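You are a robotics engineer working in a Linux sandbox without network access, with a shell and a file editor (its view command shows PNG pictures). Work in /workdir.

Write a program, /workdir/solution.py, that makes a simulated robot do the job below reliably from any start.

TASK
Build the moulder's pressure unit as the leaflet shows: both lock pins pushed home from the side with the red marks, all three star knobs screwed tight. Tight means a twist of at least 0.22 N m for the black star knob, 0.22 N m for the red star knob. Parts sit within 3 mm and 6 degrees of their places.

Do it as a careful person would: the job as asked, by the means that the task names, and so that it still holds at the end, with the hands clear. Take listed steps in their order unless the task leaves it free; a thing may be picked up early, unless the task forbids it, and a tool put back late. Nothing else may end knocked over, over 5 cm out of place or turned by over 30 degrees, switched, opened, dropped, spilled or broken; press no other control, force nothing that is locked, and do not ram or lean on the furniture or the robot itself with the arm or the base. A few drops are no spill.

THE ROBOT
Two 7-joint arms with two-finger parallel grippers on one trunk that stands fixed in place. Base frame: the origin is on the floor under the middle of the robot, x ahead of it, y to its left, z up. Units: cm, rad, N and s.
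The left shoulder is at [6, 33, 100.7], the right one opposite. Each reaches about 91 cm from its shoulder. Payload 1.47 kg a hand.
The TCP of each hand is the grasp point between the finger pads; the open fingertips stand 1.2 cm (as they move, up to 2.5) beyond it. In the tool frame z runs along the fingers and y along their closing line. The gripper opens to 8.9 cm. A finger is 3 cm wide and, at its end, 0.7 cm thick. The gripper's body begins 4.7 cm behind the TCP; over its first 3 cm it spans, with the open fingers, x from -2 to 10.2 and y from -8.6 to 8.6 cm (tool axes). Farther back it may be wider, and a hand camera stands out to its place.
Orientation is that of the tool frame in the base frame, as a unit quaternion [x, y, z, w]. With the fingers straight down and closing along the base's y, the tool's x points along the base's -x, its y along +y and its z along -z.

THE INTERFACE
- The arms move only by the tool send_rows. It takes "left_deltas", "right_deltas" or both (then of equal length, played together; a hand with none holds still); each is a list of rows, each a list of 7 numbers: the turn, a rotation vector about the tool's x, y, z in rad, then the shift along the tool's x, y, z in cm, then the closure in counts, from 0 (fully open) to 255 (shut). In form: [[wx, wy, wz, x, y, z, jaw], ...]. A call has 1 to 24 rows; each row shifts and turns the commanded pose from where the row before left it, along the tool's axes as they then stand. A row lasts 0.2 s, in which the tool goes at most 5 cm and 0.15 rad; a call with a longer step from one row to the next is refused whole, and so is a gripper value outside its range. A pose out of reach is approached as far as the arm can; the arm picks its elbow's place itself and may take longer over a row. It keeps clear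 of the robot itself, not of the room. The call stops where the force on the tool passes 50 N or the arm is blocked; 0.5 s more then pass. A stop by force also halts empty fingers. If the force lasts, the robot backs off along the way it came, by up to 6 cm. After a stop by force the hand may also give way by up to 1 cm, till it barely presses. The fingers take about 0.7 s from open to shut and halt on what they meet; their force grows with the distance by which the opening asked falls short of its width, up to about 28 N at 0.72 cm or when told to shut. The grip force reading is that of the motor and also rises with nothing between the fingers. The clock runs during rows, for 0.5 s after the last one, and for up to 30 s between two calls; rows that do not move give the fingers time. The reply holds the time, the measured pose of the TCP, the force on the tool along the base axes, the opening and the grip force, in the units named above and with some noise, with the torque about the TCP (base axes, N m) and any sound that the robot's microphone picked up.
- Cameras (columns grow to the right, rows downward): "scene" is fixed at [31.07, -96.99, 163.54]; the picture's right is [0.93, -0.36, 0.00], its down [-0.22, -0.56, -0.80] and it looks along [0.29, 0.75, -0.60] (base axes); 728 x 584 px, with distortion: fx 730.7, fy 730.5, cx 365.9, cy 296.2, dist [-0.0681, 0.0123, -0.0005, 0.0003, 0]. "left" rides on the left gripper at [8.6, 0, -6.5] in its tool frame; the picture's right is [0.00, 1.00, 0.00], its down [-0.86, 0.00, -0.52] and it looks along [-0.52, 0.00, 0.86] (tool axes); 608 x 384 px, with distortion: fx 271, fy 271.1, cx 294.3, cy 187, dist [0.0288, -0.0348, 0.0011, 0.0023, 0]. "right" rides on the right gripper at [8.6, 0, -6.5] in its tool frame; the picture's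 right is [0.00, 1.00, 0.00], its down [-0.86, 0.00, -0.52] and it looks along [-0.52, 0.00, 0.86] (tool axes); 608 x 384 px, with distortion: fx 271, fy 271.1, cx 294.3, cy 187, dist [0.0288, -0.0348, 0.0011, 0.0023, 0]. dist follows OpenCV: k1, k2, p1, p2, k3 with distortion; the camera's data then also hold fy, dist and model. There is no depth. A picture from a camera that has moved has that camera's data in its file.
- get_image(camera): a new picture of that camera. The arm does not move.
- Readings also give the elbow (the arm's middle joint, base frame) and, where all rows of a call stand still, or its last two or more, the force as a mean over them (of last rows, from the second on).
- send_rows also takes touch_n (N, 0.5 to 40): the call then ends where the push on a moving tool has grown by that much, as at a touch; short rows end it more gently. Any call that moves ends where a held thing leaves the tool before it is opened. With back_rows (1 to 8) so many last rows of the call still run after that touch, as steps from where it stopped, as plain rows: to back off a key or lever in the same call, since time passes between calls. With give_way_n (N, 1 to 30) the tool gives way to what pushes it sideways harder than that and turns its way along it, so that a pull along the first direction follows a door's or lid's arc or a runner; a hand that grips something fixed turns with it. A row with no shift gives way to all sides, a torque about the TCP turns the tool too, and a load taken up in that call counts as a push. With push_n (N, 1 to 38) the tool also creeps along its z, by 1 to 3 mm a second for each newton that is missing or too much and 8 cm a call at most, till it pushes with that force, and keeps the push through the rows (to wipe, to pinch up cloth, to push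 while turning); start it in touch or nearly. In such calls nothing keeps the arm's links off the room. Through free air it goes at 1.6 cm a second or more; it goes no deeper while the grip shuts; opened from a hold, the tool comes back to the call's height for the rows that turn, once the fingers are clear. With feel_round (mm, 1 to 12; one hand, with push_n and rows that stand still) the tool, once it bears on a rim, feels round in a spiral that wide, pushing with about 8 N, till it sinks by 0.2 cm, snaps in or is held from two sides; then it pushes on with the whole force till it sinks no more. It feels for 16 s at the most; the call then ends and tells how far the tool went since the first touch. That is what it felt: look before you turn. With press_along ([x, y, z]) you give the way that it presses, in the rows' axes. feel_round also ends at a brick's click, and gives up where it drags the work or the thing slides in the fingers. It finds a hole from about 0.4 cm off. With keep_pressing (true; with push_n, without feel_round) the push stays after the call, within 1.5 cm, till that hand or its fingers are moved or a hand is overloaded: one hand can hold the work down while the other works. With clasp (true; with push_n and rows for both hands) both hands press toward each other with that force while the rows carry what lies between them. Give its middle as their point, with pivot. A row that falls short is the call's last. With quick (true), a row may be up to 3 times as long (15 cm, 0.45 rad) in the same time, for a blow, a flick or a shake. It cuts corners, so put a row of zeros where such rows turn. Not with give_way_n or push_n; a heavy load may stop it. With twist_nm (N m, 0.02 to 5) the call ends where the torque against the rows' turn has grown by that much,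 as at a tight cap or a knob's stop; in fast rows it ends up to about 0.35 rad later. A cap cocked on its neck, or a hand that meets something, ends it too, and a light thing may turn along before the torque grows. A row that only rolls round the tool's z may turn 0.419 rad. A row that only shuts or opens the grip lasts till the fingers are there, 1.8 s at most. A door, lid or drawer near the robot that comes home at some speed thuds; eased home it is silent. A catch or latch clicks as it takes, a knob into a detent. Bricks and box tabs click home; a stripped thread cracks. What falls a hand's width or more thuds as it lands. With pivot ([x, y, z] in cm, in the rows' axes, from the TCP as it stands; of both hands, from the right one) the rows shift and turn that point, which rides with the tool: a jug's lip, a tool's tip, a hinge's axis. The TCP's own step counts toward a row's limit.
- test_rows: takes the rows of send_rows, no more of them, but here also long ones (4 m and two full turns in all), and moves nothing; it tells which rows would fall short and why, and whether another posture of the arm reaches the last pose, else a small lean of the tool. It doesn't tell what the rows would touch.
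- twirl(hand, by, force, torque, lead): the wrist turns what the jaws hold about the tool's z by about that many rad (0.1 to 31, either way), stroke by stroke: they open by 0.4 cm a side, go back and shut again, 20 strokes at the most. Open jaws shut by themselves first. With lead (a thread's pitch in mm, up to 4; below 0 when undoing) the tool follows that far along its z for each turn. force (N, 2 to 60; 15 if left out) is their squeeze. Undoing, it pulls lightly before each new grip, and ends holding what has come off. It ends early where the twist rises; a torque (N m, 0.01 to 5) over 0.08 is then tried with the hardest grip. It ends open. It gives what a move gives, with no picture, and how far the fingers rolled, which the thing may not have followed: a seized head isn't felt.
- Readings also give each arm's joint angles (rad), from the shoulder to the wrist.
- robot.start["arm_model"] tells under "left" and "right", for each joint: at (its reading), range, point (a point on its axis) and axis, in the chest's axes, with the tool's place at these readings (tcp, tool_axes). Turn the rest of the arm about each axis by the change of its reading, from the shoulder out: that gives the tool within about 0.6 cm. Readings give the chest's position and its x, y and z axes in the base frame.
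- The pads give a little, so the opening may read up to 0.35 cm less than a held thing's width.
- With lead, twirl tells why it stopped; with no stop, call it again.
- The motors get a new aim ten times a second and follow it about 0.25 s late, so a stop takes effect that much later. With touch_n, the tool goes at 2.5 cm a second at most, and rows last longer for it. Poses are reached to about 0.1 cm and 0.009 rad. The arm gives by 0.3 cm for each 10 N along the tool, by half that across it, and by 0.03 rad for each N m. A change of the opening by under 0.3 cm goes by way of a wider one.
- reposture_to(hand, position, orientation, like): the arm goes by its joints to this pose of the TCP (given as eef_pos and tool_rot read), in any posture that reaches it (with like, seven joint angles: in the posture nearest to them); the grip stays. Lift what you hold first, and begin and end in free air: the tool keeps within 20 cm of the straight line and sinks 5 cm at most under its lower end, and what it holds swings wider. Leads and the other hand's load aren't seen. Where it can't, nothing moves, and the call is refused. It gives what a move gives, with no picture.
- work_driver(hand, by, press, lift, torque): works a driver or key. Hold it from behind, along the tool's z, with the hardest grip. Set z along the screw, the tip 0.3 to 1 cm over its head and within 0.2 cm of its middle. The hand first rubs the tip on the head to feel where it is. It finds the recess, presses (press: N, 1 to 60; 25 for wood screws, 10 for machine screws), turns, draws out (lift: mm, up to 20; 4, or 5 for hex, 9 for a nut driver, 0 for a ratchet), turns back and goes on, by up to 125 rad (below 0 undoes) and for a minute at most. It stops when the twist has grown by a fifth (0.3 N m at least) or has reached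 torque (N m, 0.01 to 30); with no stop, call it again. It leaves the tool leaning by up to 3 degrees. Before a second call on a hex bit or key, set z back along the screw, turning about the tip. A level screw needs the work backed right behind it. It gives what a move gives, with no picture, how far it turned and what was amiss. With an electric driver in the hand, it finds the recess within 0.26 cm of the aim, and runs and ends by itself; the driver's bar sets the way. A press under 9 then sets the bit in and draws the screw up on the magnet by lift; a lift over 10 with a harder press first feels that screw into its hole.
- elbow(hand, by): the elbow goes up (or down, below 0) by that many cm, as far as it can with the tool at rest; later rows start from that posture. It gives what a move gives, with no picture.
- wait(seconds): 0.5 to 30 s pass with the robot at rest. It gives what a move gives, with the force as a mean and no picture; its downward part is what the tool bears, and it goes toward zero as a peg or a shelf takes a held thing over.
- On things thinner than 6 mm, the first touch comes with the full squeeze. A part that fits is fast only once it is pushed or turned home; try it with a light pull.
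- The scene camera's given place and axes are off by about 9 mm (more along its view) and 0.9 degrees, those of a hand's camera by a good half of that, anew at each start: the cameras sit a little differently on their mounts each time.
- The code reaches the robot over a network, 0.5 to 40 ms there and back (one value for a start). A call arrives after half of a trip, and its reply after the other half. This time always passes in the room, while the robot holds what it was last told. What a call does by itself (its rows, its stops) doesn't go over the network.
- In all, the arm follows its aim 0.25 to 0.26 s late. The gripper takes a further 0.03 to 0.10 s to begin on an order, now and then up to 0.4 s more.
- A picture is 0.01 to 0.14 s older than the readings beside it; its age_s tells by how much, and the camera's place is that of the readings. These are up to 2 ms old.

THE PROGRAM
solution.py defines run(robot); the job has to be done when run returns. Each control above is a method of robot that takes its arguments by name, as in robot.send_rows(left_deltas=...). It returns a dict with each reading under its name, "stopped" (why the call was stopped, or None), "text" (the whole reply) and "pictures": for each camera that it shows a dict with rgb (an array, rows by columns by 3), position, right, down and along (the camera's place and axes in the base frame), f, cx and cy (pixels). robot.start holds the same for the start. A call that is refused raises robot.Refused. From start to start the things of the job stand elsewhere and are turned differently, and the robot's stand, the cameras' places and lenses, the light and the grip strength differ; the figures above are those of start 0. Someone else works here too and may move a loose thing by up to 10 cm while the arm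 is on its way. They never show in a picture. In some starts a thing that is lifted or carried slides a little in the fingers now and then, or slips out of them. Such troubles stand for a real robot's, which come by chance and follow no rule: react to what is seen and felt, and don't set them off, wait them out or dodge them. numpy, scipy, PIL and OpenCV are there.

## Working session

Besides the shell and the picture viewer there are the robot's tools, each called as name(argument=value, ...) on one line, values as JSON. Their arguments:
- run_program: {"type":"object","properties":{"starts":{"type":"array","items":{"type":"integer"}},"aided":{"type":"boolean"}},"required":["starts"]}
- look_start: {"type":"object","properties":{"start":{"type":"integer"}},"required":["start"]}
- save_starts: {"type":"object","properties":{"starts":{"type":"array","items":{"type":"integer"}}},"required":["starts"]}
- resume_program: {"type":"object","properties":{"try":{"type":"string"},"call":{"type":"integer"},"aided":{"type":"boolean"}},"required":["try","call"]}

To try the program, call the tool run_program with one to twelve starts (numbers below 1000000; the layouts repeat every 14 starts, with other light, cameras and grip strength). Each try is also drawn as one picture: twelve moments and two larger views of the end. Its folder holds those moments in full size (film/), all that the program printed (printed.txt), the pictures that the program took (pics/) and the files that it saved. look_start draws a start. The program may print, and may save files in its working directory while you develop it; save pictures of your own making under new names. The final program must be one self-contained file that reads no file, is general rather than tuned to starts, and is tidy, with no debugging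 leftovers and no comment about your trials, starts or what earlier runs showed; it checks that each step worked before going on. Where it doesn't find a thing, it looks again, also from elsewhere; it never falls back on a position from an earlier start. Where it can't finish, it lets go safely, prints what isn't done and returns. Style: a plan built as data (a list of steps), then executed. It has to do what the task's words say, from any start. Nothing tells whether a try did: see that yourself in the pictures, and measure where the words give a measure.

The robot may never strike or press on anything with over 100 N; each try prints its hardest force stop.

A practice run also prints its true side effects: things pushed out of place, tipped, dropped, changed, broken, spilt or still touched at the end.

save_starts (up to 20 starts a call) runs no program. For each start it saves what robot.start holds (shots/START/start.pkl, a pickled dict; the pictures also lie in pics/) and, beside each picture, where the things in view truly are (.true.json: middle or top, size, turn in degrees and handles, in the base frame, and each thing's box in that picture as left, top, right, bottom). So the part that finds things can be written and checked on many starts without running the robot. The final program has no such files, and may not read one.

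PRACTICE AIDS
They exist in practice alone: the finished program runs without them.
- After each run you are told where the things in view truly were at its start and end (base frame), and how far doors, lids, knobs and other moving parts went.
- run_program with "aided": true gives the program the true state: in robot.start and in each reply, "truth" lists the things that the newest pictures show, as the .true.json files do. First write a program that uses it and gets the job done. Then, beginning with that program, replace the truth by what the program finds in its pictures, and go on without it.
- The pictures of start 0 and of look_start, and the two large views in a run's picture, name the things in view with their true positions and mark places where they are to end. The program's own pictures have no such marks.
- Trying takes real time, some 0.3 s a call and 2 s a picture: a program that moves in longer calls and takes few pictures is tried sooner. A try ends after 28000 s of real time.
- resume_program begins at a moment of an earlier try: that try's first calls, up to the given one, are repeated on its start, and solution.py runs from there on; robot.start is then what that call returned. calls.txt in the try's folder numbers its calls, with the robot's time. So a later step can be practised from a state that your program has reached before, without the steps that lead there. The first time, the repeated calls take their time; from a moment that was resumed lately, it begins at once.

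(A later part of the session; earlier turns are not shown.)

run_program(starts=[44,32,48,22,37,39,40,41], aided=true)

```text
start 44: the program ran to its end; ended at 596 s after 392 calls; force stops 0; side effects: none; picture: runs/019_start44/film.png
truly, at the start (base frame, cm): moulder bed middle [65.3, 6.5, 77.0], turned -65.0 degrees; side guide middle [61.3, 31.5, 76.1], turned 72.0 degrees; bridge upright middle [59.5, -14.5, 80.2], turned -90.0 degrees; lock pin middle [60.9, -27.0, 76.3], turned -90.0 degrees; nylon washer middle [80.5, -15.5, 75.9], turned -90.0 degrees; side guide middle [76.8, 35.1, 76.1], turned 171.0 degrees; bridge upright middle [59.5, -21.0, 80.2], turned -90.0 degrees; lock pin middle [60.9, -32.0, 76.3], turned -90.0 degrees; nylon washer middle [80.5, -22.0, 75.9], turned -90.0 degrees; pressure plate middle [59.9, 48.0, 78.9], turned 47.0 degrees; gap sleeve middle [54.0, -37.7, 75.1], turned 175.0 degrees; bridge bar middle [81.5, 4.5, 76.5], turned -90.0 degrees; black star knob middle [71.6, -36.9, 75.7], turned -58.0 degrees; black star knob middle [69.5, -43.6, 75.3], turned -154.0 degrees; red star knob middle [74.2, -27.0, 76.3], turned 149.0 degrees; blue parts board middle [69.5, 4.5, 75.2], turned -90.0 degrees
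truly, at the end (base frame, cm): moulder bed middle [64.9, 6.3, 77.0], turned -63.0 degrees; side guide middle [61.3, 31.5, 76.1], turned 72.0 degrees; bridge upright middle [69.6, -2.5, 81.5], turned -63.0 degrees; lock pin middle [60.9, -27.1, 76.3], turned -88.0 degrees; nylon washer middle [80.5, -15.5, 75.9], turned -90.0 degrees; side guide middle [76.8, 35.1, 76.1], turned 171.0 degrees; bridge upright middle [62.0, -23.9, 76.3], turned -87.0 degrees; lock pin middle [60.9, -32.1, 76.3], turned -88.0 degrees; nylon washer middle [80.5, -22.0, 75.9], turned -90.0 degrees; pressure plate middle [59.9, 48.0, 78.9], turned 47.0 degrees; gap sleeve middle [54.0, -37.7, 75.1], turned 175.0 degrees; bridge bar middle [81.5, 4.5, 76.5], turned -90.0 degrees; black star knob middle [71.6, -37.0, 75.7], turned -58.0 degrees; black star knob middle [69.5, -43.6, 75.3], turned -154.0 degrees; red star knob middle [74.2, -27.0, 76.3], turned 149.0 degrees
stand upright 2: the right hand met something on its way
stand upright 2: the upright does not go in
stand upright 2: there is no way to take the upright
stand upright 2: there is no way to take the upright
stand upright 2: there is no way to take the upright
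Not done stand upright 2

start 32: the program ran to its end; ended at 1378 s after 876 calls; force stops 0; side effects: none; picture: runs/019_start32/film.png
truly, at the start (base frame, cm): moulder bed middle [58.2, 5.3, 77.0], turned -90.0 degrees; side guide middle [79.4, 30.4, 76.1], turned -95.0 degrees; bridge upright middle [59.5, -9.5, 80.2], turned -90.0 degrees; lock pin middle [60.9, -22.0, 76.3], turned -90.0 degrees; nylon washer middle [80.5, -10.5, 75.9], turned -90.0 degrees; side guide middle [61.9, 47.4, 76.1], turned -70.0 degrees; bridge upright middle [59.5, -16.0, 80.2], turned -90.0 degrees; lock pin middle [60.9, -27.0, 76.3], turned -90.0 degrees; nylon washer middle [80.5, -17.0, 75.9], turned -90.0 degrees; pressure plate middle [61.6, 31.3, 79.2], turned -102.0 degrees; gap sleeve middle [53.7, -24.8, 76.1], turned -99.0 degrees; bridge bar middle [81.5, 9.5, 76.5], turned -90.0 degrees; black star knob middle [69.4, -15.4, 76.3], turned -88.0 degrees; black star knob middle [74.2, -21.7, 76.3], turned -29.0 degrees; red star knob middle [70.5, -36.6, 75.3], turned 67.0 degrees; blue parts board middle [69.5, 9.5, 75.2], turned -90.0 degrees
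truly, at the end (base frame, cm): moulder bed middle [58.0, 5.3, 77.0], turned -91.0 degrees; side guide middle [58.0, -0.8, 77.4], turned -91.0 degrees; bridge upright middle [58.2, 15.3, 81.5], turned -92.0 degrees; lock pin middle [57.9, 15.2, 77.6], turned -91.0 degrees; nylon washer middle [58.0, -4.7, 85.0], turned -76.0 degrees; side guide middle [58.1, 11.3, 77.4], turned -92.0 degrees; bridge upright middle [58.0, -4.7, 81.5], turned -92.0 degrees; lock pin middle [57.6, -4.7, 77.6], turned -91.0 degrees; pressure plate middle [57.9, 5.3, 82.1], turned -92.0 degrees; bridge bar middle [58.0, 5.2, 84.3], turned -91.0 degrees; black star knob middle [58.0, -4.7, 86.6], turned -109.0 degrees; black star knob middle [58.2, 15.3, 86.6], turned 14.0 degrees; red star knob middle [57.9, 5.3, 86.1], turned 74.0 degrees
stand upright 1: the left hand met something on its way
put on side guide 2: the left arm did not get through: stopped (left hand): the held thing left the tool; the commanded pose is now the measured one
The side guide has left the fingers.
put on the bridge bar: the left hand was stopped: stopped in row 2 (left hand): the held thing left the tool; the commanded pose is now the measured one
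The bridge bar has left the fingers.

start 48: the program ran to its end; ended at 1061 s after 642 calls; force stops 0; side effects: none; picture: runs/019_start48/film.png
truly, at the start (base frame, cm): moulder bed middle [65.8, 18.1, 77.0], turned -96.0 degrees; side guide middle [53.5, 25.8, 76.1], turned -2.0 degrees; bridge upright middle [59.5, -4.5, 80.2], turned -90.0 degrees; lock pin middle [60.9, -17.0, 76.3], turned -90.0 degrees; nylon washer middle [80.5, -5.5, 75.9], turned -90.0 degrees; side guide middle [58.3, 47.4, 76.1], turned -80.0 degrees; bridge upright middle [59.5, -11.0, 80.2], turned -90.0 degrees; lock pin middle [60.9, -22.0, 76.3], turned -90.0 degrees; nylon washer middle [80.5, -12.0, 75.9], turned -90.0 degrees; pressure plate middle [71.7, 40.6, 79.2], turned 90.0 degrees; gap sleeve middle [85.1, -27.3, 75.1], turned 104.0 degrees; bridge bar middle [81.5, 14.5, 76.5], turned -90.0 degrees; black star knob middle [54.2, -9.5, 76.3], turned -172.0 degrees; black star knob middle [51.8, -1.0, 75.7], turned 160.0 degrees; red star knob middle [73.7, -31.3, 75.3], turned 114.0 degrees; blue parts board middle [69.5, 14.5, 75.2], turned -90.0 degrees
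truly, at the end (base frame, cm): moulder bed middle [65.8, 18.1, 77.0], turned -96.0 degrees; side guide middle [66.6, 24.1, 77.4], turned 83.0 degrees; bridge upright middle [64.8, 8.2, 81.5], turned -98.0 degrees; lock pin middle [66.6, 28.0, 77.6], turned -97.0 degrees; nylon washer middle [67.0, 28.0, 85.0], turned -66.0 degrees; side guide middle [65.2, 12.1, 77.4], turned -97.0 degrees; lock pin middle [64.4, 8.3, 77.6], turned -97.0 degrees; nylon washer middle [64.7, 8.2, 85.0], turned -67.0 degrees; pressure plate middle [65.9, 18.1, 82.1], turned 82.0 degrees; bridge bar middle [65.8, 18.1, 84.3], turned -96.0 degrees; black star knob middle [64.8, 8.2, 86.6], turned -174.0 degrees; black star knob middle [67.0, 28.0, 86.6], turned 128.0 degrees; red star knob middle [65.9, 18.1, 86.1], turned 139.0 degrees

start 22: the program ran to its end; ended at 1325 s after 794 calls; force stops 0; side effects: none; picture: runs/019_start22/film.png
truly, at the start (base frame, cm): moulder bed middle [65.1, 8.9, 77.0], turned -90.0 degrees; side guide middle [73.5, 46.6, 76.1], turned 153.0 degrees; bridge upright middle [59.1, -10.1, 80.2], turned -90.0 degrees; lock pin middle [60.4, -22.6, 76.3], turned -90.0 degrees; nylon washer middle [80.1, -11.2, 75.9], turned -90.0 degrees; side guide middle [60.6, 51.9, 75.8], turned 149.0 degrees; bridge upright middle [59.0, -16.6, 80.2], turned -90.0 degrees; lock pin middle [60.4, -27.6, 76.3], turned -90.0 degrees; nylon washer middle [80.0, -17.7, 75.9], turned -90.0 degrees; pressure plate middle [74.8, 30.7, 79.2], turned -104.0 degrees; gap sleeve middle [66.3, -22.6, 76.1], turned -159.0 degrees; bridge bar middle [81.2, 8.8, 76.5], turned -90.0 degrees; black star knob middle [71.9, -20.8, 76.3], turned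 122.0 degrees; black star knob middle [67.3, -28.6, 76.3], turned 143.0 degrees; red star knob middle [81.1, -36.3, 75.3], turned -99.0 degrees
truly, at the end (base frame, cm): moulder bed middle [65.0, 8.8, 77.0], turned -91.0 degrees; side guide middle [65.0, 2.8, 77.4], turned 89.0 degrees; bridge upright middle [65.2, 18.8, 81.5], turned -92.0 degrees; lock pin middle [64.8, 18.8, 77.6], turned -91.0 degrees; nylon washer middle [65.2, 18.8, 85.0], turned -77.0 degrees; side guide middle [65.1, 14.9, 77.4], turned 89.0 degrees; bridge upright middle [64.9, -1.1, 81.5], turned -92.0 degrees; lock pin middle [64.5, -1.2, 77.6], turned -91.0 degrees; nylon washer middle [64.9, -1.2, 85.0], turned -60.0 degrees; pressure plate middle [65.1, 8.8, 82.1], turned -92.0 degrees; bridge bar middle [65.0, 8.8, 84.3], turned -91.0 degrees; black star knob middle [65.2, 18.8, 86.6], turned 153.0 degrees; black star knob middle [64.9, -1.1, 86.6], turned 152.0 degrees; red star knob middle [65.1, 8.8, 86.1], turned 93.0 degrees
push in lock pin 1: the lock pin cannot be lined up as it is held
screw on the red star knob: the fingers met something by the red star knob

start 37: the program ran to its end; ended at 445 s after 258 calls; force stops 0; side effects: none; picture: runs/019_start37/film.png
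truly, at the start (base frame, cm): moulder bed middle [65.4, 9.5, 77.0], turned -90.0 degrees; side guide middle [67.3, 54.6, 75.1], turned 62.0 degrees; bridge upright middle [59.5, -9.5, 80.2], turned -90.0 degrees; lock pin middle [60.9, -22.0, 76.3], turned -90.0 degrees; nylon washer middle [80.5, -10.5, 75.9], turned -90.0 degrees; side guide middle [54.1, 32.2, 76.1], turned -175.0 degrees; bridge upright middle [59.5, -16.0, 80.2], turned -90.0 degrees; lock pin middle [60.9, -27.0, 76.3], turned -90.0 degrees; nylon washer middle [80.5, -17.0, 75.9], turned -90.0 degrees; pressure plate middle [63.5, 31.0, 79.2], turned -90.0 degrees; gap sleeve middle [75.7, -17.2, 76.1], turned 129.0 degrees; bridge bar middle [81.5, 9.5, 76.5], turned -90.0 degrees; black star knob middle [66.0, -14.9, 76.3], turned -153.0 degrees; black star knob middle [90.3, -29.2, 75.3], turned -163.0 degrees; red star knob middle [68.4, -7.7, 76.3], turned -59.0 degrees; blue parts board middle [69.5, 9.5, 75.2], turned -90.0 degrees
truly, at the end (base frame, cm): moulder bed middle [65.4, 9.5, 77.0], turned -90.0 degrees; side guide middle [65.5, 3.5, 77.4], turned 90.0 degrees; bridge upright middle [65.5, 19.5, 81.5], turned -90.0 degrees; lock pin middle [65.1, 19.4, 77.6], turned -90.0 degrees; nylon washer middle [80.4, -10.5, 75.9], turned -90.0 degrees; side guide middle [65.4, 13.9, 77.3], turned -89.0 degrees; bridge upright middle [65.5, -0.5, 81.5], turned -91.0 degrees; lock pin middle [65.1, -0.6, 77.6], turned -90.0 degrees; nylon washer middle [80.4, -17.0, 75.9], turned -90.0 degrees; pressure plate middle [68.8, 31.9, 79.2], turned -90.0 degrees; gap sleeve middle [75.6, -17.2, 76.1], turned 129.0 degrees; bridge bar middle [81.5, 9.5, 76.5], turned -90.0 degrees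; black star knob middle [65.9, -14.9, 76.3], turned -153.0 degrees; black star knob middle [90.3, -29.2, 75.3], turned -163.0 degrees; red star knob middle [68.3, -7.7, 76.3], turned -59.0 degrees
put on side guide 2: the left hand met something on its way
The side guide has left the fingers.
put on side guide 2: there is no way to take the side guide
put on side guide 2: there is no way to take the side guide
put on side guide 2: there is no way to take the side guide
put on side guide 2: there is no way to take the side guide
Not done put on side guide 2

start 39: the program ran to its end; ended at 1154 s after 716 calls; force stops 0; side effects: none; picture: runs/019_start39/film.png
truly, at the start (base frame, cm): moulder bed middle [64.6, 8.6, 77.0], turned -179.0 degrees; side guide middle [64.1, 50.3, 76.0], turned 12.0 degrees; bridge upright middle [59.5, -9.5, 80.2], turned -90.0 degrees; lock pin middle [60.9, -22.0, 76.3], turned -90.0 degrees; nylon washer middle [80.5, -10.5, 75.9], turned -90.0 degrees; side guide middle [79.9, 32.9, 76.1], turned -180.0 degrees; bridge upright middle [59.5, -16.0, 80.2], turned -90.0 degrees; lock pin middle [60.9, -27.0, 76.3], turned -90.0 degrees; nylon washer middle [80.5, -17.0, 75.9], turned -90.0 degrees; pressure plate middle [60.1, 31.1, 79.2], turned 75.0 degrees; gap sleeve middle [54.5, -9.9, 76.1], turned 10.0 degrees; bridge bar middle [81.5, 9.5, 76.5], turned -90.0 degrees; black star knob middle [70.5, -9.5, 76.3], turned -90.0 degrees; black star knob middle [73.3, -20.3, 76.3], turned 171.0 degrees; red star knob middle [59.6, -36.1, 75.3], turned 102.0 degrees
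truly, at the end (base frame, cm): moulder bed middle [64.6, 8.6, 77.0], turned -179.0 degrees; side guide middle [58.6, 8.5, 77.4], turned 180.0 degrees; bridge upright middle [74.6, 8.6, 81.5], turned -1.0 degrees; lock pin middle [54.6, 8.8, 77.6], turned 179.0 degrees; nylon washer middle [54.7, 8.4, 85.0], turned -49.0 degrees; side guide middle [70.7, 8.5, 77.4], turned -180.0 degrees; bridge upright middle [54.6, 8.4, 81.5], turned -1.0 degrees; lock pin middle [74.7, 9.1, 77.6], turned 180.0 degrees; nylon washer middle [74.7, 8.6, 85.0], turned -80.0 degrees; pressure plate middle [64.6, 8.5, 82.1], turned -1.0 degrees; gap sleeve middle [64.7, 8.4, 82.7], turned 22.0 degrees; bridge bar middle [64.7, 8.4, 84.3], turned 1.0 degrees; black star knob middle [74.6, 8.6, 86.6], turned -93.0 degrees; black star knob middle [54.6, 8.4, 86.6], turned 171.0 degrees; red star knob middle [64.6, 8.5, 86.1], turned 101.0 degrees
put on washer 1: the fingers missed the washer

start 40: the program ran to its end; ended at 1172 s after 712 calls; force stops 0; side effects: none; picture: runs/019_start40/film.png
truly, at the start (base frame, cm): moulder bed middle [69.7, 9.8, 77.0], turned -91.0 degrees; side guide middle [73.5, 31.2, 76.1], turned 179.0 degrees; bridge upright middle [59.5, -9.5, 80.2], turned -90.0 degrees; lock pin middle [60.9, -22.0, 76.3], turned -90.0 degrees; nylon washer middle [80.5, -10.5, 75.9], turned -90.0 degrees; side guide middle [60.6, 57.2, 75.1], turned 163.0 degrees; bridge upright middle [59.5, -16.0, 80.2], turned -90.0 degrees; lock pin middle [60.9, -27.0, 76.3], turned -90.0 degrees; nylon washer middle [80.5, -17.0, 75.9], turned -90.0 degrees; pressure plate middle [62.7, 34.8, 79.2], turned 6.0 degrees; gap sleeve middle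 [57.4, -33.4, 75.1], turned 49.0 degrees; bridge bar middle [81.5, 9.5, 76.5], turned -90.0 degrees; black star knob middle [77.1, -36.7, 75.3], turned -19.0 degrees; black star knob middle [75.5, -17.0, 76.3], turned -176.0 degrees; red star knob middle [91.2, -28.4, 75.3], turned -71.0 degrees; blue parts board middle [69.5, 9.5, 75.2], turned -90.0 degrees
truly, at the end (base frame, cm): moulder bed middle [69.6, 9.8, 77.0], turned -91.0 degrees; side guide middle [69.8, 15.9, 77.4], turned -92.0 degrees; bridge upright middle [69.9, 19.8, 81.5], turned -93.0 degrees; lock pin middle [69.5, 19.9, 77.6], turned -91.0 degrees; nylon washer middle [69.9, 19.8, 85.0], turned -46.0 degrees; side guide middle [69.6, 3.8, 77.4], turned 88.0 degrees; bridge upright middle [69.5, -0.1, 81.5], turned -92.0 degrees; lock pin middle [69.1, -0.2, 77.6], turned -92.0 degrees; nylon washer middle [69.5, -0.2, 85.0], turned -61.0 degrees; pressure plate middle [69.7, 9.8, 82.1], turned -93.0 degrees; bridge bar middle [69.6, 9.8, 84.3], turned -91.0 degrees; black star knob middle [69.9, 19.8, 86.6], turned 17.0 degrees; black star knob middle [69.5, -0.1, 86.6], turned 139.0 degrees; red star knob middle [69.7, 9.8, 86.1], turned -76.0 degrees

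start 41: the program ran to its end; ended at 1099 s after 668 calls; force stops 0; side effects: none; picture: runs/019_start41/film.png
truly, at the start (base frame, cm): moulder bed middle [65.4, 4.5, 77.0], turned -90.0 degrees; side guide middle [66.5, 36.5, 76.1], turned -90.0 degrees; bridge upright middle [59.5, -14.5, 80.2], turned -90.0 degrees; lock pin middle [60.9, -27.0, 76.3], turned -90.0 degrees; nylon washer middle [80.5, -15.5, 75.9], turned -90.0 degrees; side guide middle [67.9, 45.7, 75.9], turned -57.0 degrees; bridge upright middle [59.5, -21.0, 80.2], turned -90.0 degrees; lock pin middle [60.9, -32.0, 76.3], turned -90.0 degrees; nylon washer middle [80.5, -22.0, 75.9], turned -90.0 degrees; pressure plate middle [60.3, 28.2, 79.2], turned -179.0 degrees; gap sleeve middle [87.8, -33.5, 75.1], turned 94.0 degrees; bridge bar middle [81.5, 4.5, 76.5], turned -90.0 degrees; black star knob middle [54.0, 13.7, 76.3], turned 163.0 degrees; black star knob middle [65.9, -41.3, 75.3], turned -120.0 degrees; red star knob middle [73.8, -27.2, 76.3], turned 75.0 degrees
truly, at the end (base frame, cm): moulder bed middle [65.4, 4.5, 77.0], turned -90.0 degrees; side guide middle [65.6, 10.5, 77.4], turned -91.0 degrees; bridge upright middle [65.5, -5.5, 81.5], turned -91.0 degrees; lock pin middle [65.2, 14.5, 77.6], turned -90.0 degrees; side guide middle [65.5, -1.5, 77.4], turned -90.0 degrees; bridge upright middle [65.5, 14.5, 81.5], turned -92.0 degrees; lock pin middle [65.2, -5.5, 77.6], turned -89.0 degrees; pressure plate middle [65.5, 4.5, 82.1], turned 89.0 degrees; bridge bar middle [65.5, 4.4, 84.3], turned -90.0 degrees; black star knob middle [65.5, -5.5, 86.6], turned 134.0 degrees; black star knob middle [65.5, 14.5, 86.6], turned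 -103.0 degrees; red star knob middle [65.5, 4.5, 86.1], turned 105.0 degrees
```

```bash
cd /workdir && wc -l src/* && ls runs | tail -20
```

```text
   109 src/a_geom.py
   135 src/b_shape.py
   197 src/c_parts.py
   219 src/d_arm.py
   329 src/e_vision.py
   340 src/f_scene.py
   316 src/g_planner.py
   459 src/h_job.py
  2104 total
017_start29
017_start30
017_start31
017_start34
017_start36
017_start38
018_start29
018_start30
018_start31
018_start34
018_start36
018_start38
019_start22
019_start32
019_start37
019_start39
019_start40
019_start41
019_start44
019_start48
```

```bash
cd /workdir && cat src/h_job.py
```

```text
# ---------------------------------------------------------------- the work

SURVEY_Y = {"left": (42, 14), "right": (-30, -6)}
SNUG, TIGHT = 0.12, 0.32
KNOB_OPEN, KNOB_LIGHT = 5.4, 3.95
TRIES = 5
CARRY_STAGE = 10.0
PECKS = [(0, 0), (0, 0), *(radius * heading(angle)[:2] for radius in (0.15, 0.3) for angle in (0, 180, 60, 240, 120, 300))]


class Job:
    def __init__(self, robot):
        link = Link(robot)
        self.arms = [Arm(link, side) for side in ("left", "right")]
        self.scene = Scene()
        self.planner = Planner(self.scene)
        self.seated, self.last_seen = {}, {}

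    # Getting about

    def nearest_first(self, point):
        return sorted(self.arms, key=lambda arm: np.linalg.norm(arm.shoulder - point))

    def go(self, arm, target):
        distance, angle = gap(arm.aim, target)
        if np.linalg.norm((target - arm.aim)[:2, 3]) > 2.5 or distance > 6 or angle > 15:
            top, over, joints = self.planner.route(arm, target)
            if gap(arm.aim, top)[0] > 0.1:
                arm.move(top, pace=1.5)
            stages = int(gap(arm.aim, over)[0] / CARRY_STAGE) + 1 if arm.held else 1
            for posture in np.linspace(arm.joints, joints, stages + 1)[1:-1]:
                arm.swing(arm.forward(posture)[0][0], posture)
            arm.swing(over, joints)
        if max(gap(arm.aim, target)) > 0.02 and arm.creep(target, pace=1.0):
            raise Trouble(f"the {arm.side} hand met something on its way")

    def park(self, arm):
        if gap(arm.aim, arm.rest)[0] > 3:
            self.go(arm, arm.rest)

    def travel(self, arm, target):
        for other in self.arms:
            if other is not arm:
                self.park(other)
        self.go(arm, target)

    # Looking

    def view_from(self, arm, tool):
        self.travel(arm, tool)
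        return arm.look()

    def survey(self, arm):
        """Views of the arm's half of the table."""
        outer, inner = SURVEY_Y[arm.side]
        arm.set_opening(FULL_OPENING)
        for x, y, tilt in ((57, outer, 35), (57, inner, 35), (68, inner, 45), (68, outer, 45)):
            lean = leaning((0, 0, 0), 0, tilt)
            yield self.view_from(arm, moved(lean, (x, y, 107) - (lean @ CAMERA)[:3, 3]))

    def views_of(self, arm, point, count):
        """Views of a point from different sides."""
        for tool in self.planner.viewpoints(arm, point)[:count]:
            yield self.view_from(arm, tool)

    def take_stock(self):
        """Find the bed, how the cameras sit, the board and the parts."""
        scene, overview, close, pad = self.scene, [], [], None
        scene.bodies.clear()
        for arm in self.arms:
            arm.camera.local = CAMERA
            overview += self.survey(arm)
            pad = pad or scene.find_pad(overview)
            close += self.views_of(arm, pad.local[:3, 3] + BED_TOP * Z, 4)
        scene.bodies.append(scene.calibrate(overview + close, pad))
        scene.find_board(overview)
        scene.add_parts(overview)

    def lose(self, part):
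        self.scene.bodies.remove(part)
        self.seated = {seat: other for seat, other in self.seated.items() if other is not part}
        self.last_seen[part.kind] = part.pose_in()

    def look_for(self, seat):
        """Find a missing part: round where it was last seen, then all over the table. It may be in its seat."""
        kind, host = seat.kind, self.scene.one(seat.host)
        last = self.last_seen.get(kind, host.pose_in())
        spot = np.r_[last[:2, 3], BOARD_TOP + 1]
        arms = self.nearest_first(spot)
        arms[0].set_opening(FULL_OPENING)
        expected = [host.pose_in() @ seat.drawn_out(out) for out in np.arange(0, seat.depth, 0.8)]
        expected += [self.scene.board.local @ T for T in kind.holders]
        views, found, rating = [], None, 0
        for more in (self.views_of(arms[0], spot, 3), *map(self.survey, arms)):
            views += more
            self.scene.keep_up(views)
            found, rating = self.scene.search(kind, views, expected, favour=0)
            if LIKELY < rating < SURE:
                views += self.views_of(self.nearest_first(found.local[:3, 3])[0], apply(found.local, kind.shape.middle), 3)
                found, rating = self.scene.search(kind, views, [found.local], favour=0)
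            if rating > CREDIBLE:
                break
        if rating < LIKELY:
            raise Trouble(f"a {kind.name} is nowhere to be seen")
        self.scene.bodies.append(found)
        out = seat.standing_out(inverse(host.pose_in()) @ found.local)
        if out is not None and out < seat.stays + SEATED:
            self.seated[seat] = found
            found.attach(host)

    def refind(self, part, view):
        """Fit a lying part to a close view; it may have been moved."""
        self.lose(part)
        found, rating = self.scene.search(part.kind, [view], [part.local], near=part.local[:3, 3], rounds=1)
        if rating < CREDIBLE:
            raise Trouble(f"the {part.kind.name} is not where it was")
        part.local = found.local
        self.scene.keep_up([view])
        self.scene.bodies.append(part)

    def sight_unit(self, arm):
        view = arm.look()
        if self.scene.track_unit(view) < 0.3:
            self.scene.find_unit(list(self.views_of(arm, self.scene.one(BED).local[:3, 3], 3)))
            raise Trouble("the unit had to be found anew")
        return view

    def inspect(self, arm, seat, out):
        """Measure from pictures how far the part in a seat, thought to stand out by so much, does so."""
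        part, measured = self.seated[seat], None
        part.local = expected = part.kind.nearest_like(seat.drawn_out(out), part.local)
        point = apply(part.pose_in(), part.kind.shape.centres[0])
        others = sorted(self.planner.viewpoints(arm, point), key=lambda tool: -self.scene.showing(part, (tool @ CAMERA)[:3, 3]))
        here = [arm.aim] if gap(arm.aim, part.pose_in())[0] < 18 else []
        for tool in here + others[:3]:
            self.travel(arm, tool)
            view = self.sight_unit(arm)
            part.local = expected
            found = seat.standing_out(part.local) if self.scene.track_placed(view, part, seat) > 0.4 else None
            part.local = expected = part.kind.nearest_like(expected, part.local)
            measured = measured if found is None else found
            if found is not None and abs(found - out) < SEATED:
                self.scene.track_unit(view)
                return found
        if measured is None:
            self.lose(part)
            raise Trouble(f"the {part.kind.name} is not seen in its place")
        part.local = moved(expected, (out - measured) * seat.way)
        return measured

    # Handling

    def pick(self, carry):
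        """Take hold of a part; returns False if it turns out to lie otherwise than planned."""
        arm, part, kind, planned = carry.arm, carry.part, carry.part.kind, carry.part.local
        arm.set_opening(carry.grips.width + carry.grips.gap)
        self.refind(part, self.view_from(arm, backed(planned @ carry.grip, STAND_OFF)))
        distance, angle = kind.misfit(part.local, planned)
        if distance > 0.6 or angle > 8:
            return False
        target = kind.nearest_like(part.local, planned) @ carry.grip
        arm.creep(backed(target, 3), pace=1.0) or arm.creep(backed(target, 2), target)
        if gap(arm.tool, target)[0] > 0.35:
            raise Trouble(f"the fingers met something by the {kind.name}")
        arm.set_opening(0)
        if abs(arm.opening - carry.grips.width) > 0.4:
            self.lose(part)
            raise Trouble(f"the fingers missed the {kind.name}")
        slid = (inverse(arm.tool) @ target)[:3, 3] * [1, 0, 1]
        part.parent, part.local = arm, moved(inverse(target) @ part.local, slid)
        arm.held, arm.held_width = part, arm.opening
        return True

    def check_hold(self, arm):
        if abs(arm.opening - arm.held_width) > 0.5:
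            raise Trouble(f"the {arm.held.kind.name} slipped from the fingers")

    def line_up(self, arm, seat, goal, doubtful):
        """Hold the part before its seat, and correct the goal from pictures till they agree with it."""
        part = arm.held
        for _ in range(5):
            ready = moved(goal, -(seat.depth - seat.short + 1.2) * self.scene.locate(seat)[1])
            above = self.view_from(arm, (self.planner.raised(arm, ready, 4) or [ready])[0])
            self.go(arm, ready)
            self.check_hold(arm)
            view = arm.look() if seat.host is BOARD else self.sight_unit(arm)
            self.scene.track_held(view.against(above), part, doubtful)
            home = part.kind.nearest_like(self.scene.locate(seat)[0], goal @ part.local)
            distance, angle = gap(goal @ part.local, home)
            goal = home @ inverse(part.local)
            if distance < 0.3 and angle < 2:
                return goal
            if distance > 1 or angle > 6:
                goal = self.planner.goal(arm, seat)
            if goal is None:
                break
        raise Trouble(f"the {part.kind.name} cannot be lined up as it is held")

    def press_in(self, arm, seat, goal):
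        """Bring the part in by touch; returns whether it went in, and draws it back if not."""
        way, depth = self.scene.locate(seat)[1], seat.depth - seat.short
        beyond = 0.0 if seat.short else 0.4

        def left():
            return (goal - arm.tool)[:3, 3] @ way

        if not arm.creep(moved(goal, -(depth + 0.5) * way), touch=4):
            arm.creep(moved(goal, -(depth + 0.2) * way), moved(goal, beyond * way), pace=0.25, touch=4)
        if seat.host is not BOARD and left() > 0.2:
            arm.creep(moved(arm.tool, 0.6 * way), pace=0.1, touch=8)
            if 0.2 < left() < depth - 0.5:
                arm.creep(moved(arm.tool, (left() + beyond) * way), pace=0.2, touch=10)
        self.check_hold(arm)
        if seat.host is BOARD or left() < 0.3:
            return True
        arm.move(moved(arm.tool, (left() - depth - 1.2) * way), pace=0.5)
        return False

    def release(self, arm):
        part, arm.held = arm.held, None
        part.attach(None)
        arm.set_opening(arm.held_width + RELEASE_GAP)
        arm.move(backed(arm.aim, 1.5), backed(arm.aim, STAND_OFF), pace=1.5)
        return part

    def deliver(self, arm, seat, goal):
        """Put the part in the hand into a seat and let go."""
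        for number, (ahead, aside) in enumerate(PECKS):
            goal = self.line_up(arm, seat, goal, doubtful=number == 3)
            across = frame((0, 0, 0), self.scene.locate(seat)[1], goal[:3, 1])
            if self.press_in(arm, seat, moved(goal, apply(across, (ahead, aside, 0)))):
                part = self.release(arm)
                if seat.lean:
                    part.local = part.kind.nearest_like(self.scene.board.local @ seat.home, part.local)
                return part
        self.set_aside(arm)
        raise Trouble(f"the {seat.kind.name} does not go in")

    def set_aside(self, arm):
        """Lay what the hand holds on a free spot, or else on what is under it."""
        for stop in itertools.chain.from_iterable(self.planner.free_seats([arm], arm.held)):
            goal = self.planner.goal(arm, stop)
            if goal is not None:
                return self.deliver(arm, stop, goal)
        arm.creep(moved(arm.tool, (TABLE_TOP - arm.tool[2, 3]) * Z), touch=4)
        return self.lose(self.release(arm))

    def take_up(self, carry):
        taken = self.pick(carry)
        if taken:
            carry.arm.move(moved(carry.arm.aim, 2 * Z), pace=0.5)
        return taken

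    def drag(self, carry):
        """Draw a part along by one end, and let that end down."""
        arm, offset = carry.arm, (carry.goal - carry.part.local @ carry.grip)[:3, 3]
        if self.pick(carry):
            arm.creep(moved(arm.tool, 0.2 * Z), moved(arm.tool, 0.2 * Z + offset), touch=8)
            arm.creep(moved(arm.tool, -1.3 * Z), pace=0.2, touch=3)
            self.lose(self.release(arm))

    def prepare(self, seat):
        """Have a part lie so that one carry brings it to the seat; returns that carry, or None if it is there."""
        kind, scene = seat.kind, self.scene
        for _ in range(8):
            for arm in self.arms:
                if arm.held:
                    self.set_aside(arm)
            if not scene.loose(kind) or kind in self.last_seen and sum(body.kind is kind for body in scene.bodies) < kind.count:
                self.look_for(seat)
            if seat in self.seated:
                return None
            leg = self.planner.next_leg(self.arms, scene.loose(kind), seat)
            if leg.stop is seat:
                return leg.carry
            if leg.stop is None:
                self.drag(leg.carry)
            elif self.take_up(leg.carry):
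                self.deliver(leg.carry.arm, leg.stop, leg.carry.goal)
        raise Trouble(f"there is no way to bring the {kind.name} to its place")

    def fetch(self, seat):
        """Get a part for the seat into a hand; returns the arm and its goal, or None if a part is there."""
        for arm in self.arms:
            if arm.held and arm.held.kind is seat.kind and (goal := self.planner.goal(arm, seat)) is not None:
                return arm, goal
        for _ in range(4):
            carry = self.prepare(seat)
            if carry is None or self.take_up(carry):
                return carry and (carry.arm, carry.goal)
        raise Trouble(f"the {seat.kind.name} does not lie as it seemed to")

    # The steps

    def fit_part(self, seat):
        fetched = None if seat in self.seated else self.fetch(seat)
        if fetched:
            arm, goal = fetched
            part = self.seated[seat] = self.deliver(arm, seat, goal)
            part.attach(self.scene.one(seat.host))
            if self.inspect(arm, seat, seat.stays) > seat.stays + SEATED and seat.kind is not PIN:
                self.lose(part)
                raise Trouble(f"the {part.kind.name} is stuck on its way")

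    def push_pin(self, seat, push):
        """Push a pin with shut fingers; returns how far it then stands out by feel. A pin's head sags, so that its
        tip may catch on the far wall: the fingers rise as they push."""
        arm, out = push.arm, max(seat.standing_out(self.seated[seat].local) or 0, 0)
        arm.set_opening(0)
        self.travel(arm, backed(moved(push.goal, -(out + 1) * self.scene.locate(seat)[1]), STAND_OFF))
        self.sight_unit(arm)
        goal, way = self.scene.one(BED).local @ seat.home @ push.grip, self.scene.locate(seat)[1]
        if arm.creep(moved(goal, -(out + 1) * way), pace=1.0):
            raise Trouble("the fingers met something by the pin")
        for aside in (0, 0.25, -0.25, 0):
            low, high = moved(goal, -(out + 0.3) * way - 0.2 * Z), moved(goal, (0.8 - out) * way + 0.2 * Z + aside * np.cross(way, Z))
            if not arm.creep(low, high, pace=0.15, touch=8) and out > 0.3:
                arm.creep(moved(goal, 0.5 * way), pace=0.15, touch=8)
            out = (goal - arm.tool)[:3, 3] @ way
            arm.move(moved(arm.tool, -0.6 * way))
            if out < 0.35:
                break
        arm.move(backed(arm.aim, STAND_OFF), pace=1.5)
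        return max(out - 0.1, 0)

    def lock(self, seat):
        """Put a pin in, and push it with shut fingers till it is seen to be home."""
        self.fit_part(seat)
        pin = self.seated[seat]
        out = seat.standing_out(pin.local)
        if out is None or out < SEATED:
            out = self.inspect(self.nearest_first(pin.pose_in()[:3, 3])[0], seat, 0)
        for _ in range(2):
            if out > SEATED / 2 and (push := self.planner.push(self.arms, pin, seat)):
                out = self.inspect(push.arm, seat, self.push_pin(seat, push))
        if out > SEATED:
            raise Trouble("the pin is not home")

    def run_down(self, arm, start, thread):
        """Turn a knob with light strokes down so much thread, till it is snug."""
        sunk, advance = 0.0, PITCH * STROKE / (2 * np.pi)
        for _ in range(12):
            arm.set_opening(KNOB_LIGHT)
            snug = arm.roll(STROKE, 0.4, advance, twist_nm=SNUG)
            sunk = min(sunk + advance, thread)
            arm.set_opening(KNOB_OPEN)
            arm.roll_back(moved(start, -sunk * Z))
            if snug:
                return

    def tighten(self, arm):
        """Turn a knob in small steps with a hard grip till it resists enough; returns whether it did."""
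        free = arm.twist()
        arm.set_opening(0)
        twist = 0.0
        for _ in range(40):
            arm.roll(0.05 if twist > 0.15 else 0.1, 0.03)
            twist = arm.twist() - free
            if twist > TIGHT:
                break
        arm.set_opening(KNOB_OPEN)
        return twist > TIGHT

    def fasten(self, seat):
        """Put a knob on its stud and screw it tight."""
        self.fit_part(seat)
        knob = self.seated[seat]
        arm, start = self.planner.over_knob(self.arms, apply(knob.pose_in(), 2 * Z))
        arm.set_opening(KNOB_OPEN)
        self.travel(arm, backed(start, STAND_OFF))
        before = knob.pose_in()
        self.sight_unit(arm)
        start = moved(start, (knob.pose_in() - before)[:3, 3])
        if arm.creep(backed(start, 2.5), pace=1.0) or arm.creep(backed(start, 2.0), start):
            raise Trouble("the fingers met something by the knob")
        self.run_down(arm, start, KNOB_THREAD + min(seat.standing_out(knob.local) or 0, 0))
        tight = self.tighten(arm)
        arm.move(backed(arm.aim, STAND_OFF), pace=1.5)
        if self.inspect(arm, seat, -KNOB_THREAD) > SEATED - KNOB_THREAD or not tight:
            raise Trouble(f"the {knob.kind.name} is not tight")

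    def recover(self):
        """After trouble: note what has left the fingers, and draw empty hands back."""
        self.arms[0].link.call("wait", seconds=1.0)
        for arm in self.arms:
            if arm.held and abs(arm.opening - arm.held_width) > 0.5:
                print(f"The {arm.held.kind.name} has left the fingers.")
                self.lose(arm.held)
                arm.held = None
            if not arm.held and self.planner.room(arm.tool, arm.opening, extra=2.0) < 1:
                arm.set_opening(min(arm.opening + RELEASE_GAP, FULL_OPENING))
                arm.follow(backed(arm.aim, STAND_OFF), pace=1.0)

    def attempt(self, step):
        for number in range(TRIES):
            try:
                if number:
                    self.recover()
                step.action(self, *step.arguments)
                return True
            except Exception as trouble:
                print(f"{step.name}: {trouble}")
        return False

    def withdraw(self):
        for arm in self.arms:
            try:
                self.recover()
                if arm.held:
                    self.set_aside(arm)
                self.park(arm)
            except Trouble as trouble:
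                print(f"The {arm.side} hand is not clear: {trouble}")


# ---------------------------------------------------------------- the plan


@dataclass
class Step:
    name: str
    action: object
    arguments: tuple = ()


def steps(name, action, seats):
    return [Step(name if len(seats) == 1 else f"{name} {number + 1}", action, (seat,)) for number, seat in enumerate(seats)]


ENDS = (SOCKET_X, -SOCKET_X)
STUD_ABOVE_BAR = UPRIGHT_TOP - SHOULDER
PIN_SEATS = [Seat(PIN, BED, shift(x, -SOCKET_FACE - PIN_HEAD, PIN_HEIGHT) @ turn(X, -90), PIN_LENGTH - PIN_HEAD, 1.7, Y) for x in ENDS]
BAR_SEAT = Seat(BAR, BED, shift(z=BED_TOP + SHOULDER), STUD_ABOVE_BAR)
PLAN = [
    Step("look over the table", Job.take_stock),
    Step("lay the bridge bar ready", Job.prepare, (BAR_SEAT,)),
    *steps("stand upright", Job.fit_part, [Seat(UPRIGHT, BED, shift(x, 0, BED_TOP), SOCKET_TOP - BED_TOP) for x in ENDS]),
    *steps("push in lock pin", Job.lock, PIN_SEATS),
    *steps("put on side guide", Job.fit_part, [Seat(GUIDE, BED, shift(x, 0, BED_TOP), DOWEL_TOP - BED_TOP) for x in (DOWEL_X, -DOWEL_X)]),
    *steps("lay in the pressure plate", Job.fit_part, [Seat(PLATE, BED, shift(z=PLATE_HEIGHT), 0.6)]),
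    *steps("put on the gap sleeve", Job.fit_part, [Seat(SLEEVE, PLATE, shift(z=BOSS_TOP), PLATE_TOP - BOSS_TOP)]),
    *steps("put on the bridge bar", Job.fit_part, [BAR_SEAT]),
    *steps("put on washer", Job.fit_part, [Seat(WASHER, BAR, shift(x, 0, BAR_THICKNESS), STUD_ABOVE_BAR - BAR_THICKNESS, 0.5) for x in ENDS]),
    *steps("screw on black star knob", Job.fasten, [Seat(BLACK_KNOB, BAR, shift(x, 0, STUD_ABOVE_BAR - KNOB_LEAD_IN), KNOB_LEAD_IN) for x in ENDS]),
    *steps("screw on the red star knob", Job.fasten, [Seat(RED_KNOB, BAR, shift(z=BAR_THICKNESS + KNOB_THREAD), KNOB_LEAD_IN)]),
    *steps("check lock pin", Job.lock, PIN_SEATS),
]


def run(robot):
    job = Job(robot)
    for number, step in enumerate(PLAN):
        if not job.attempt(step):
            print("Not done:", "; ".join(later.name for later in PLAN[number:]))
            break
    else:
        print("The pressure unit is built.")
    job.withdraw()
```

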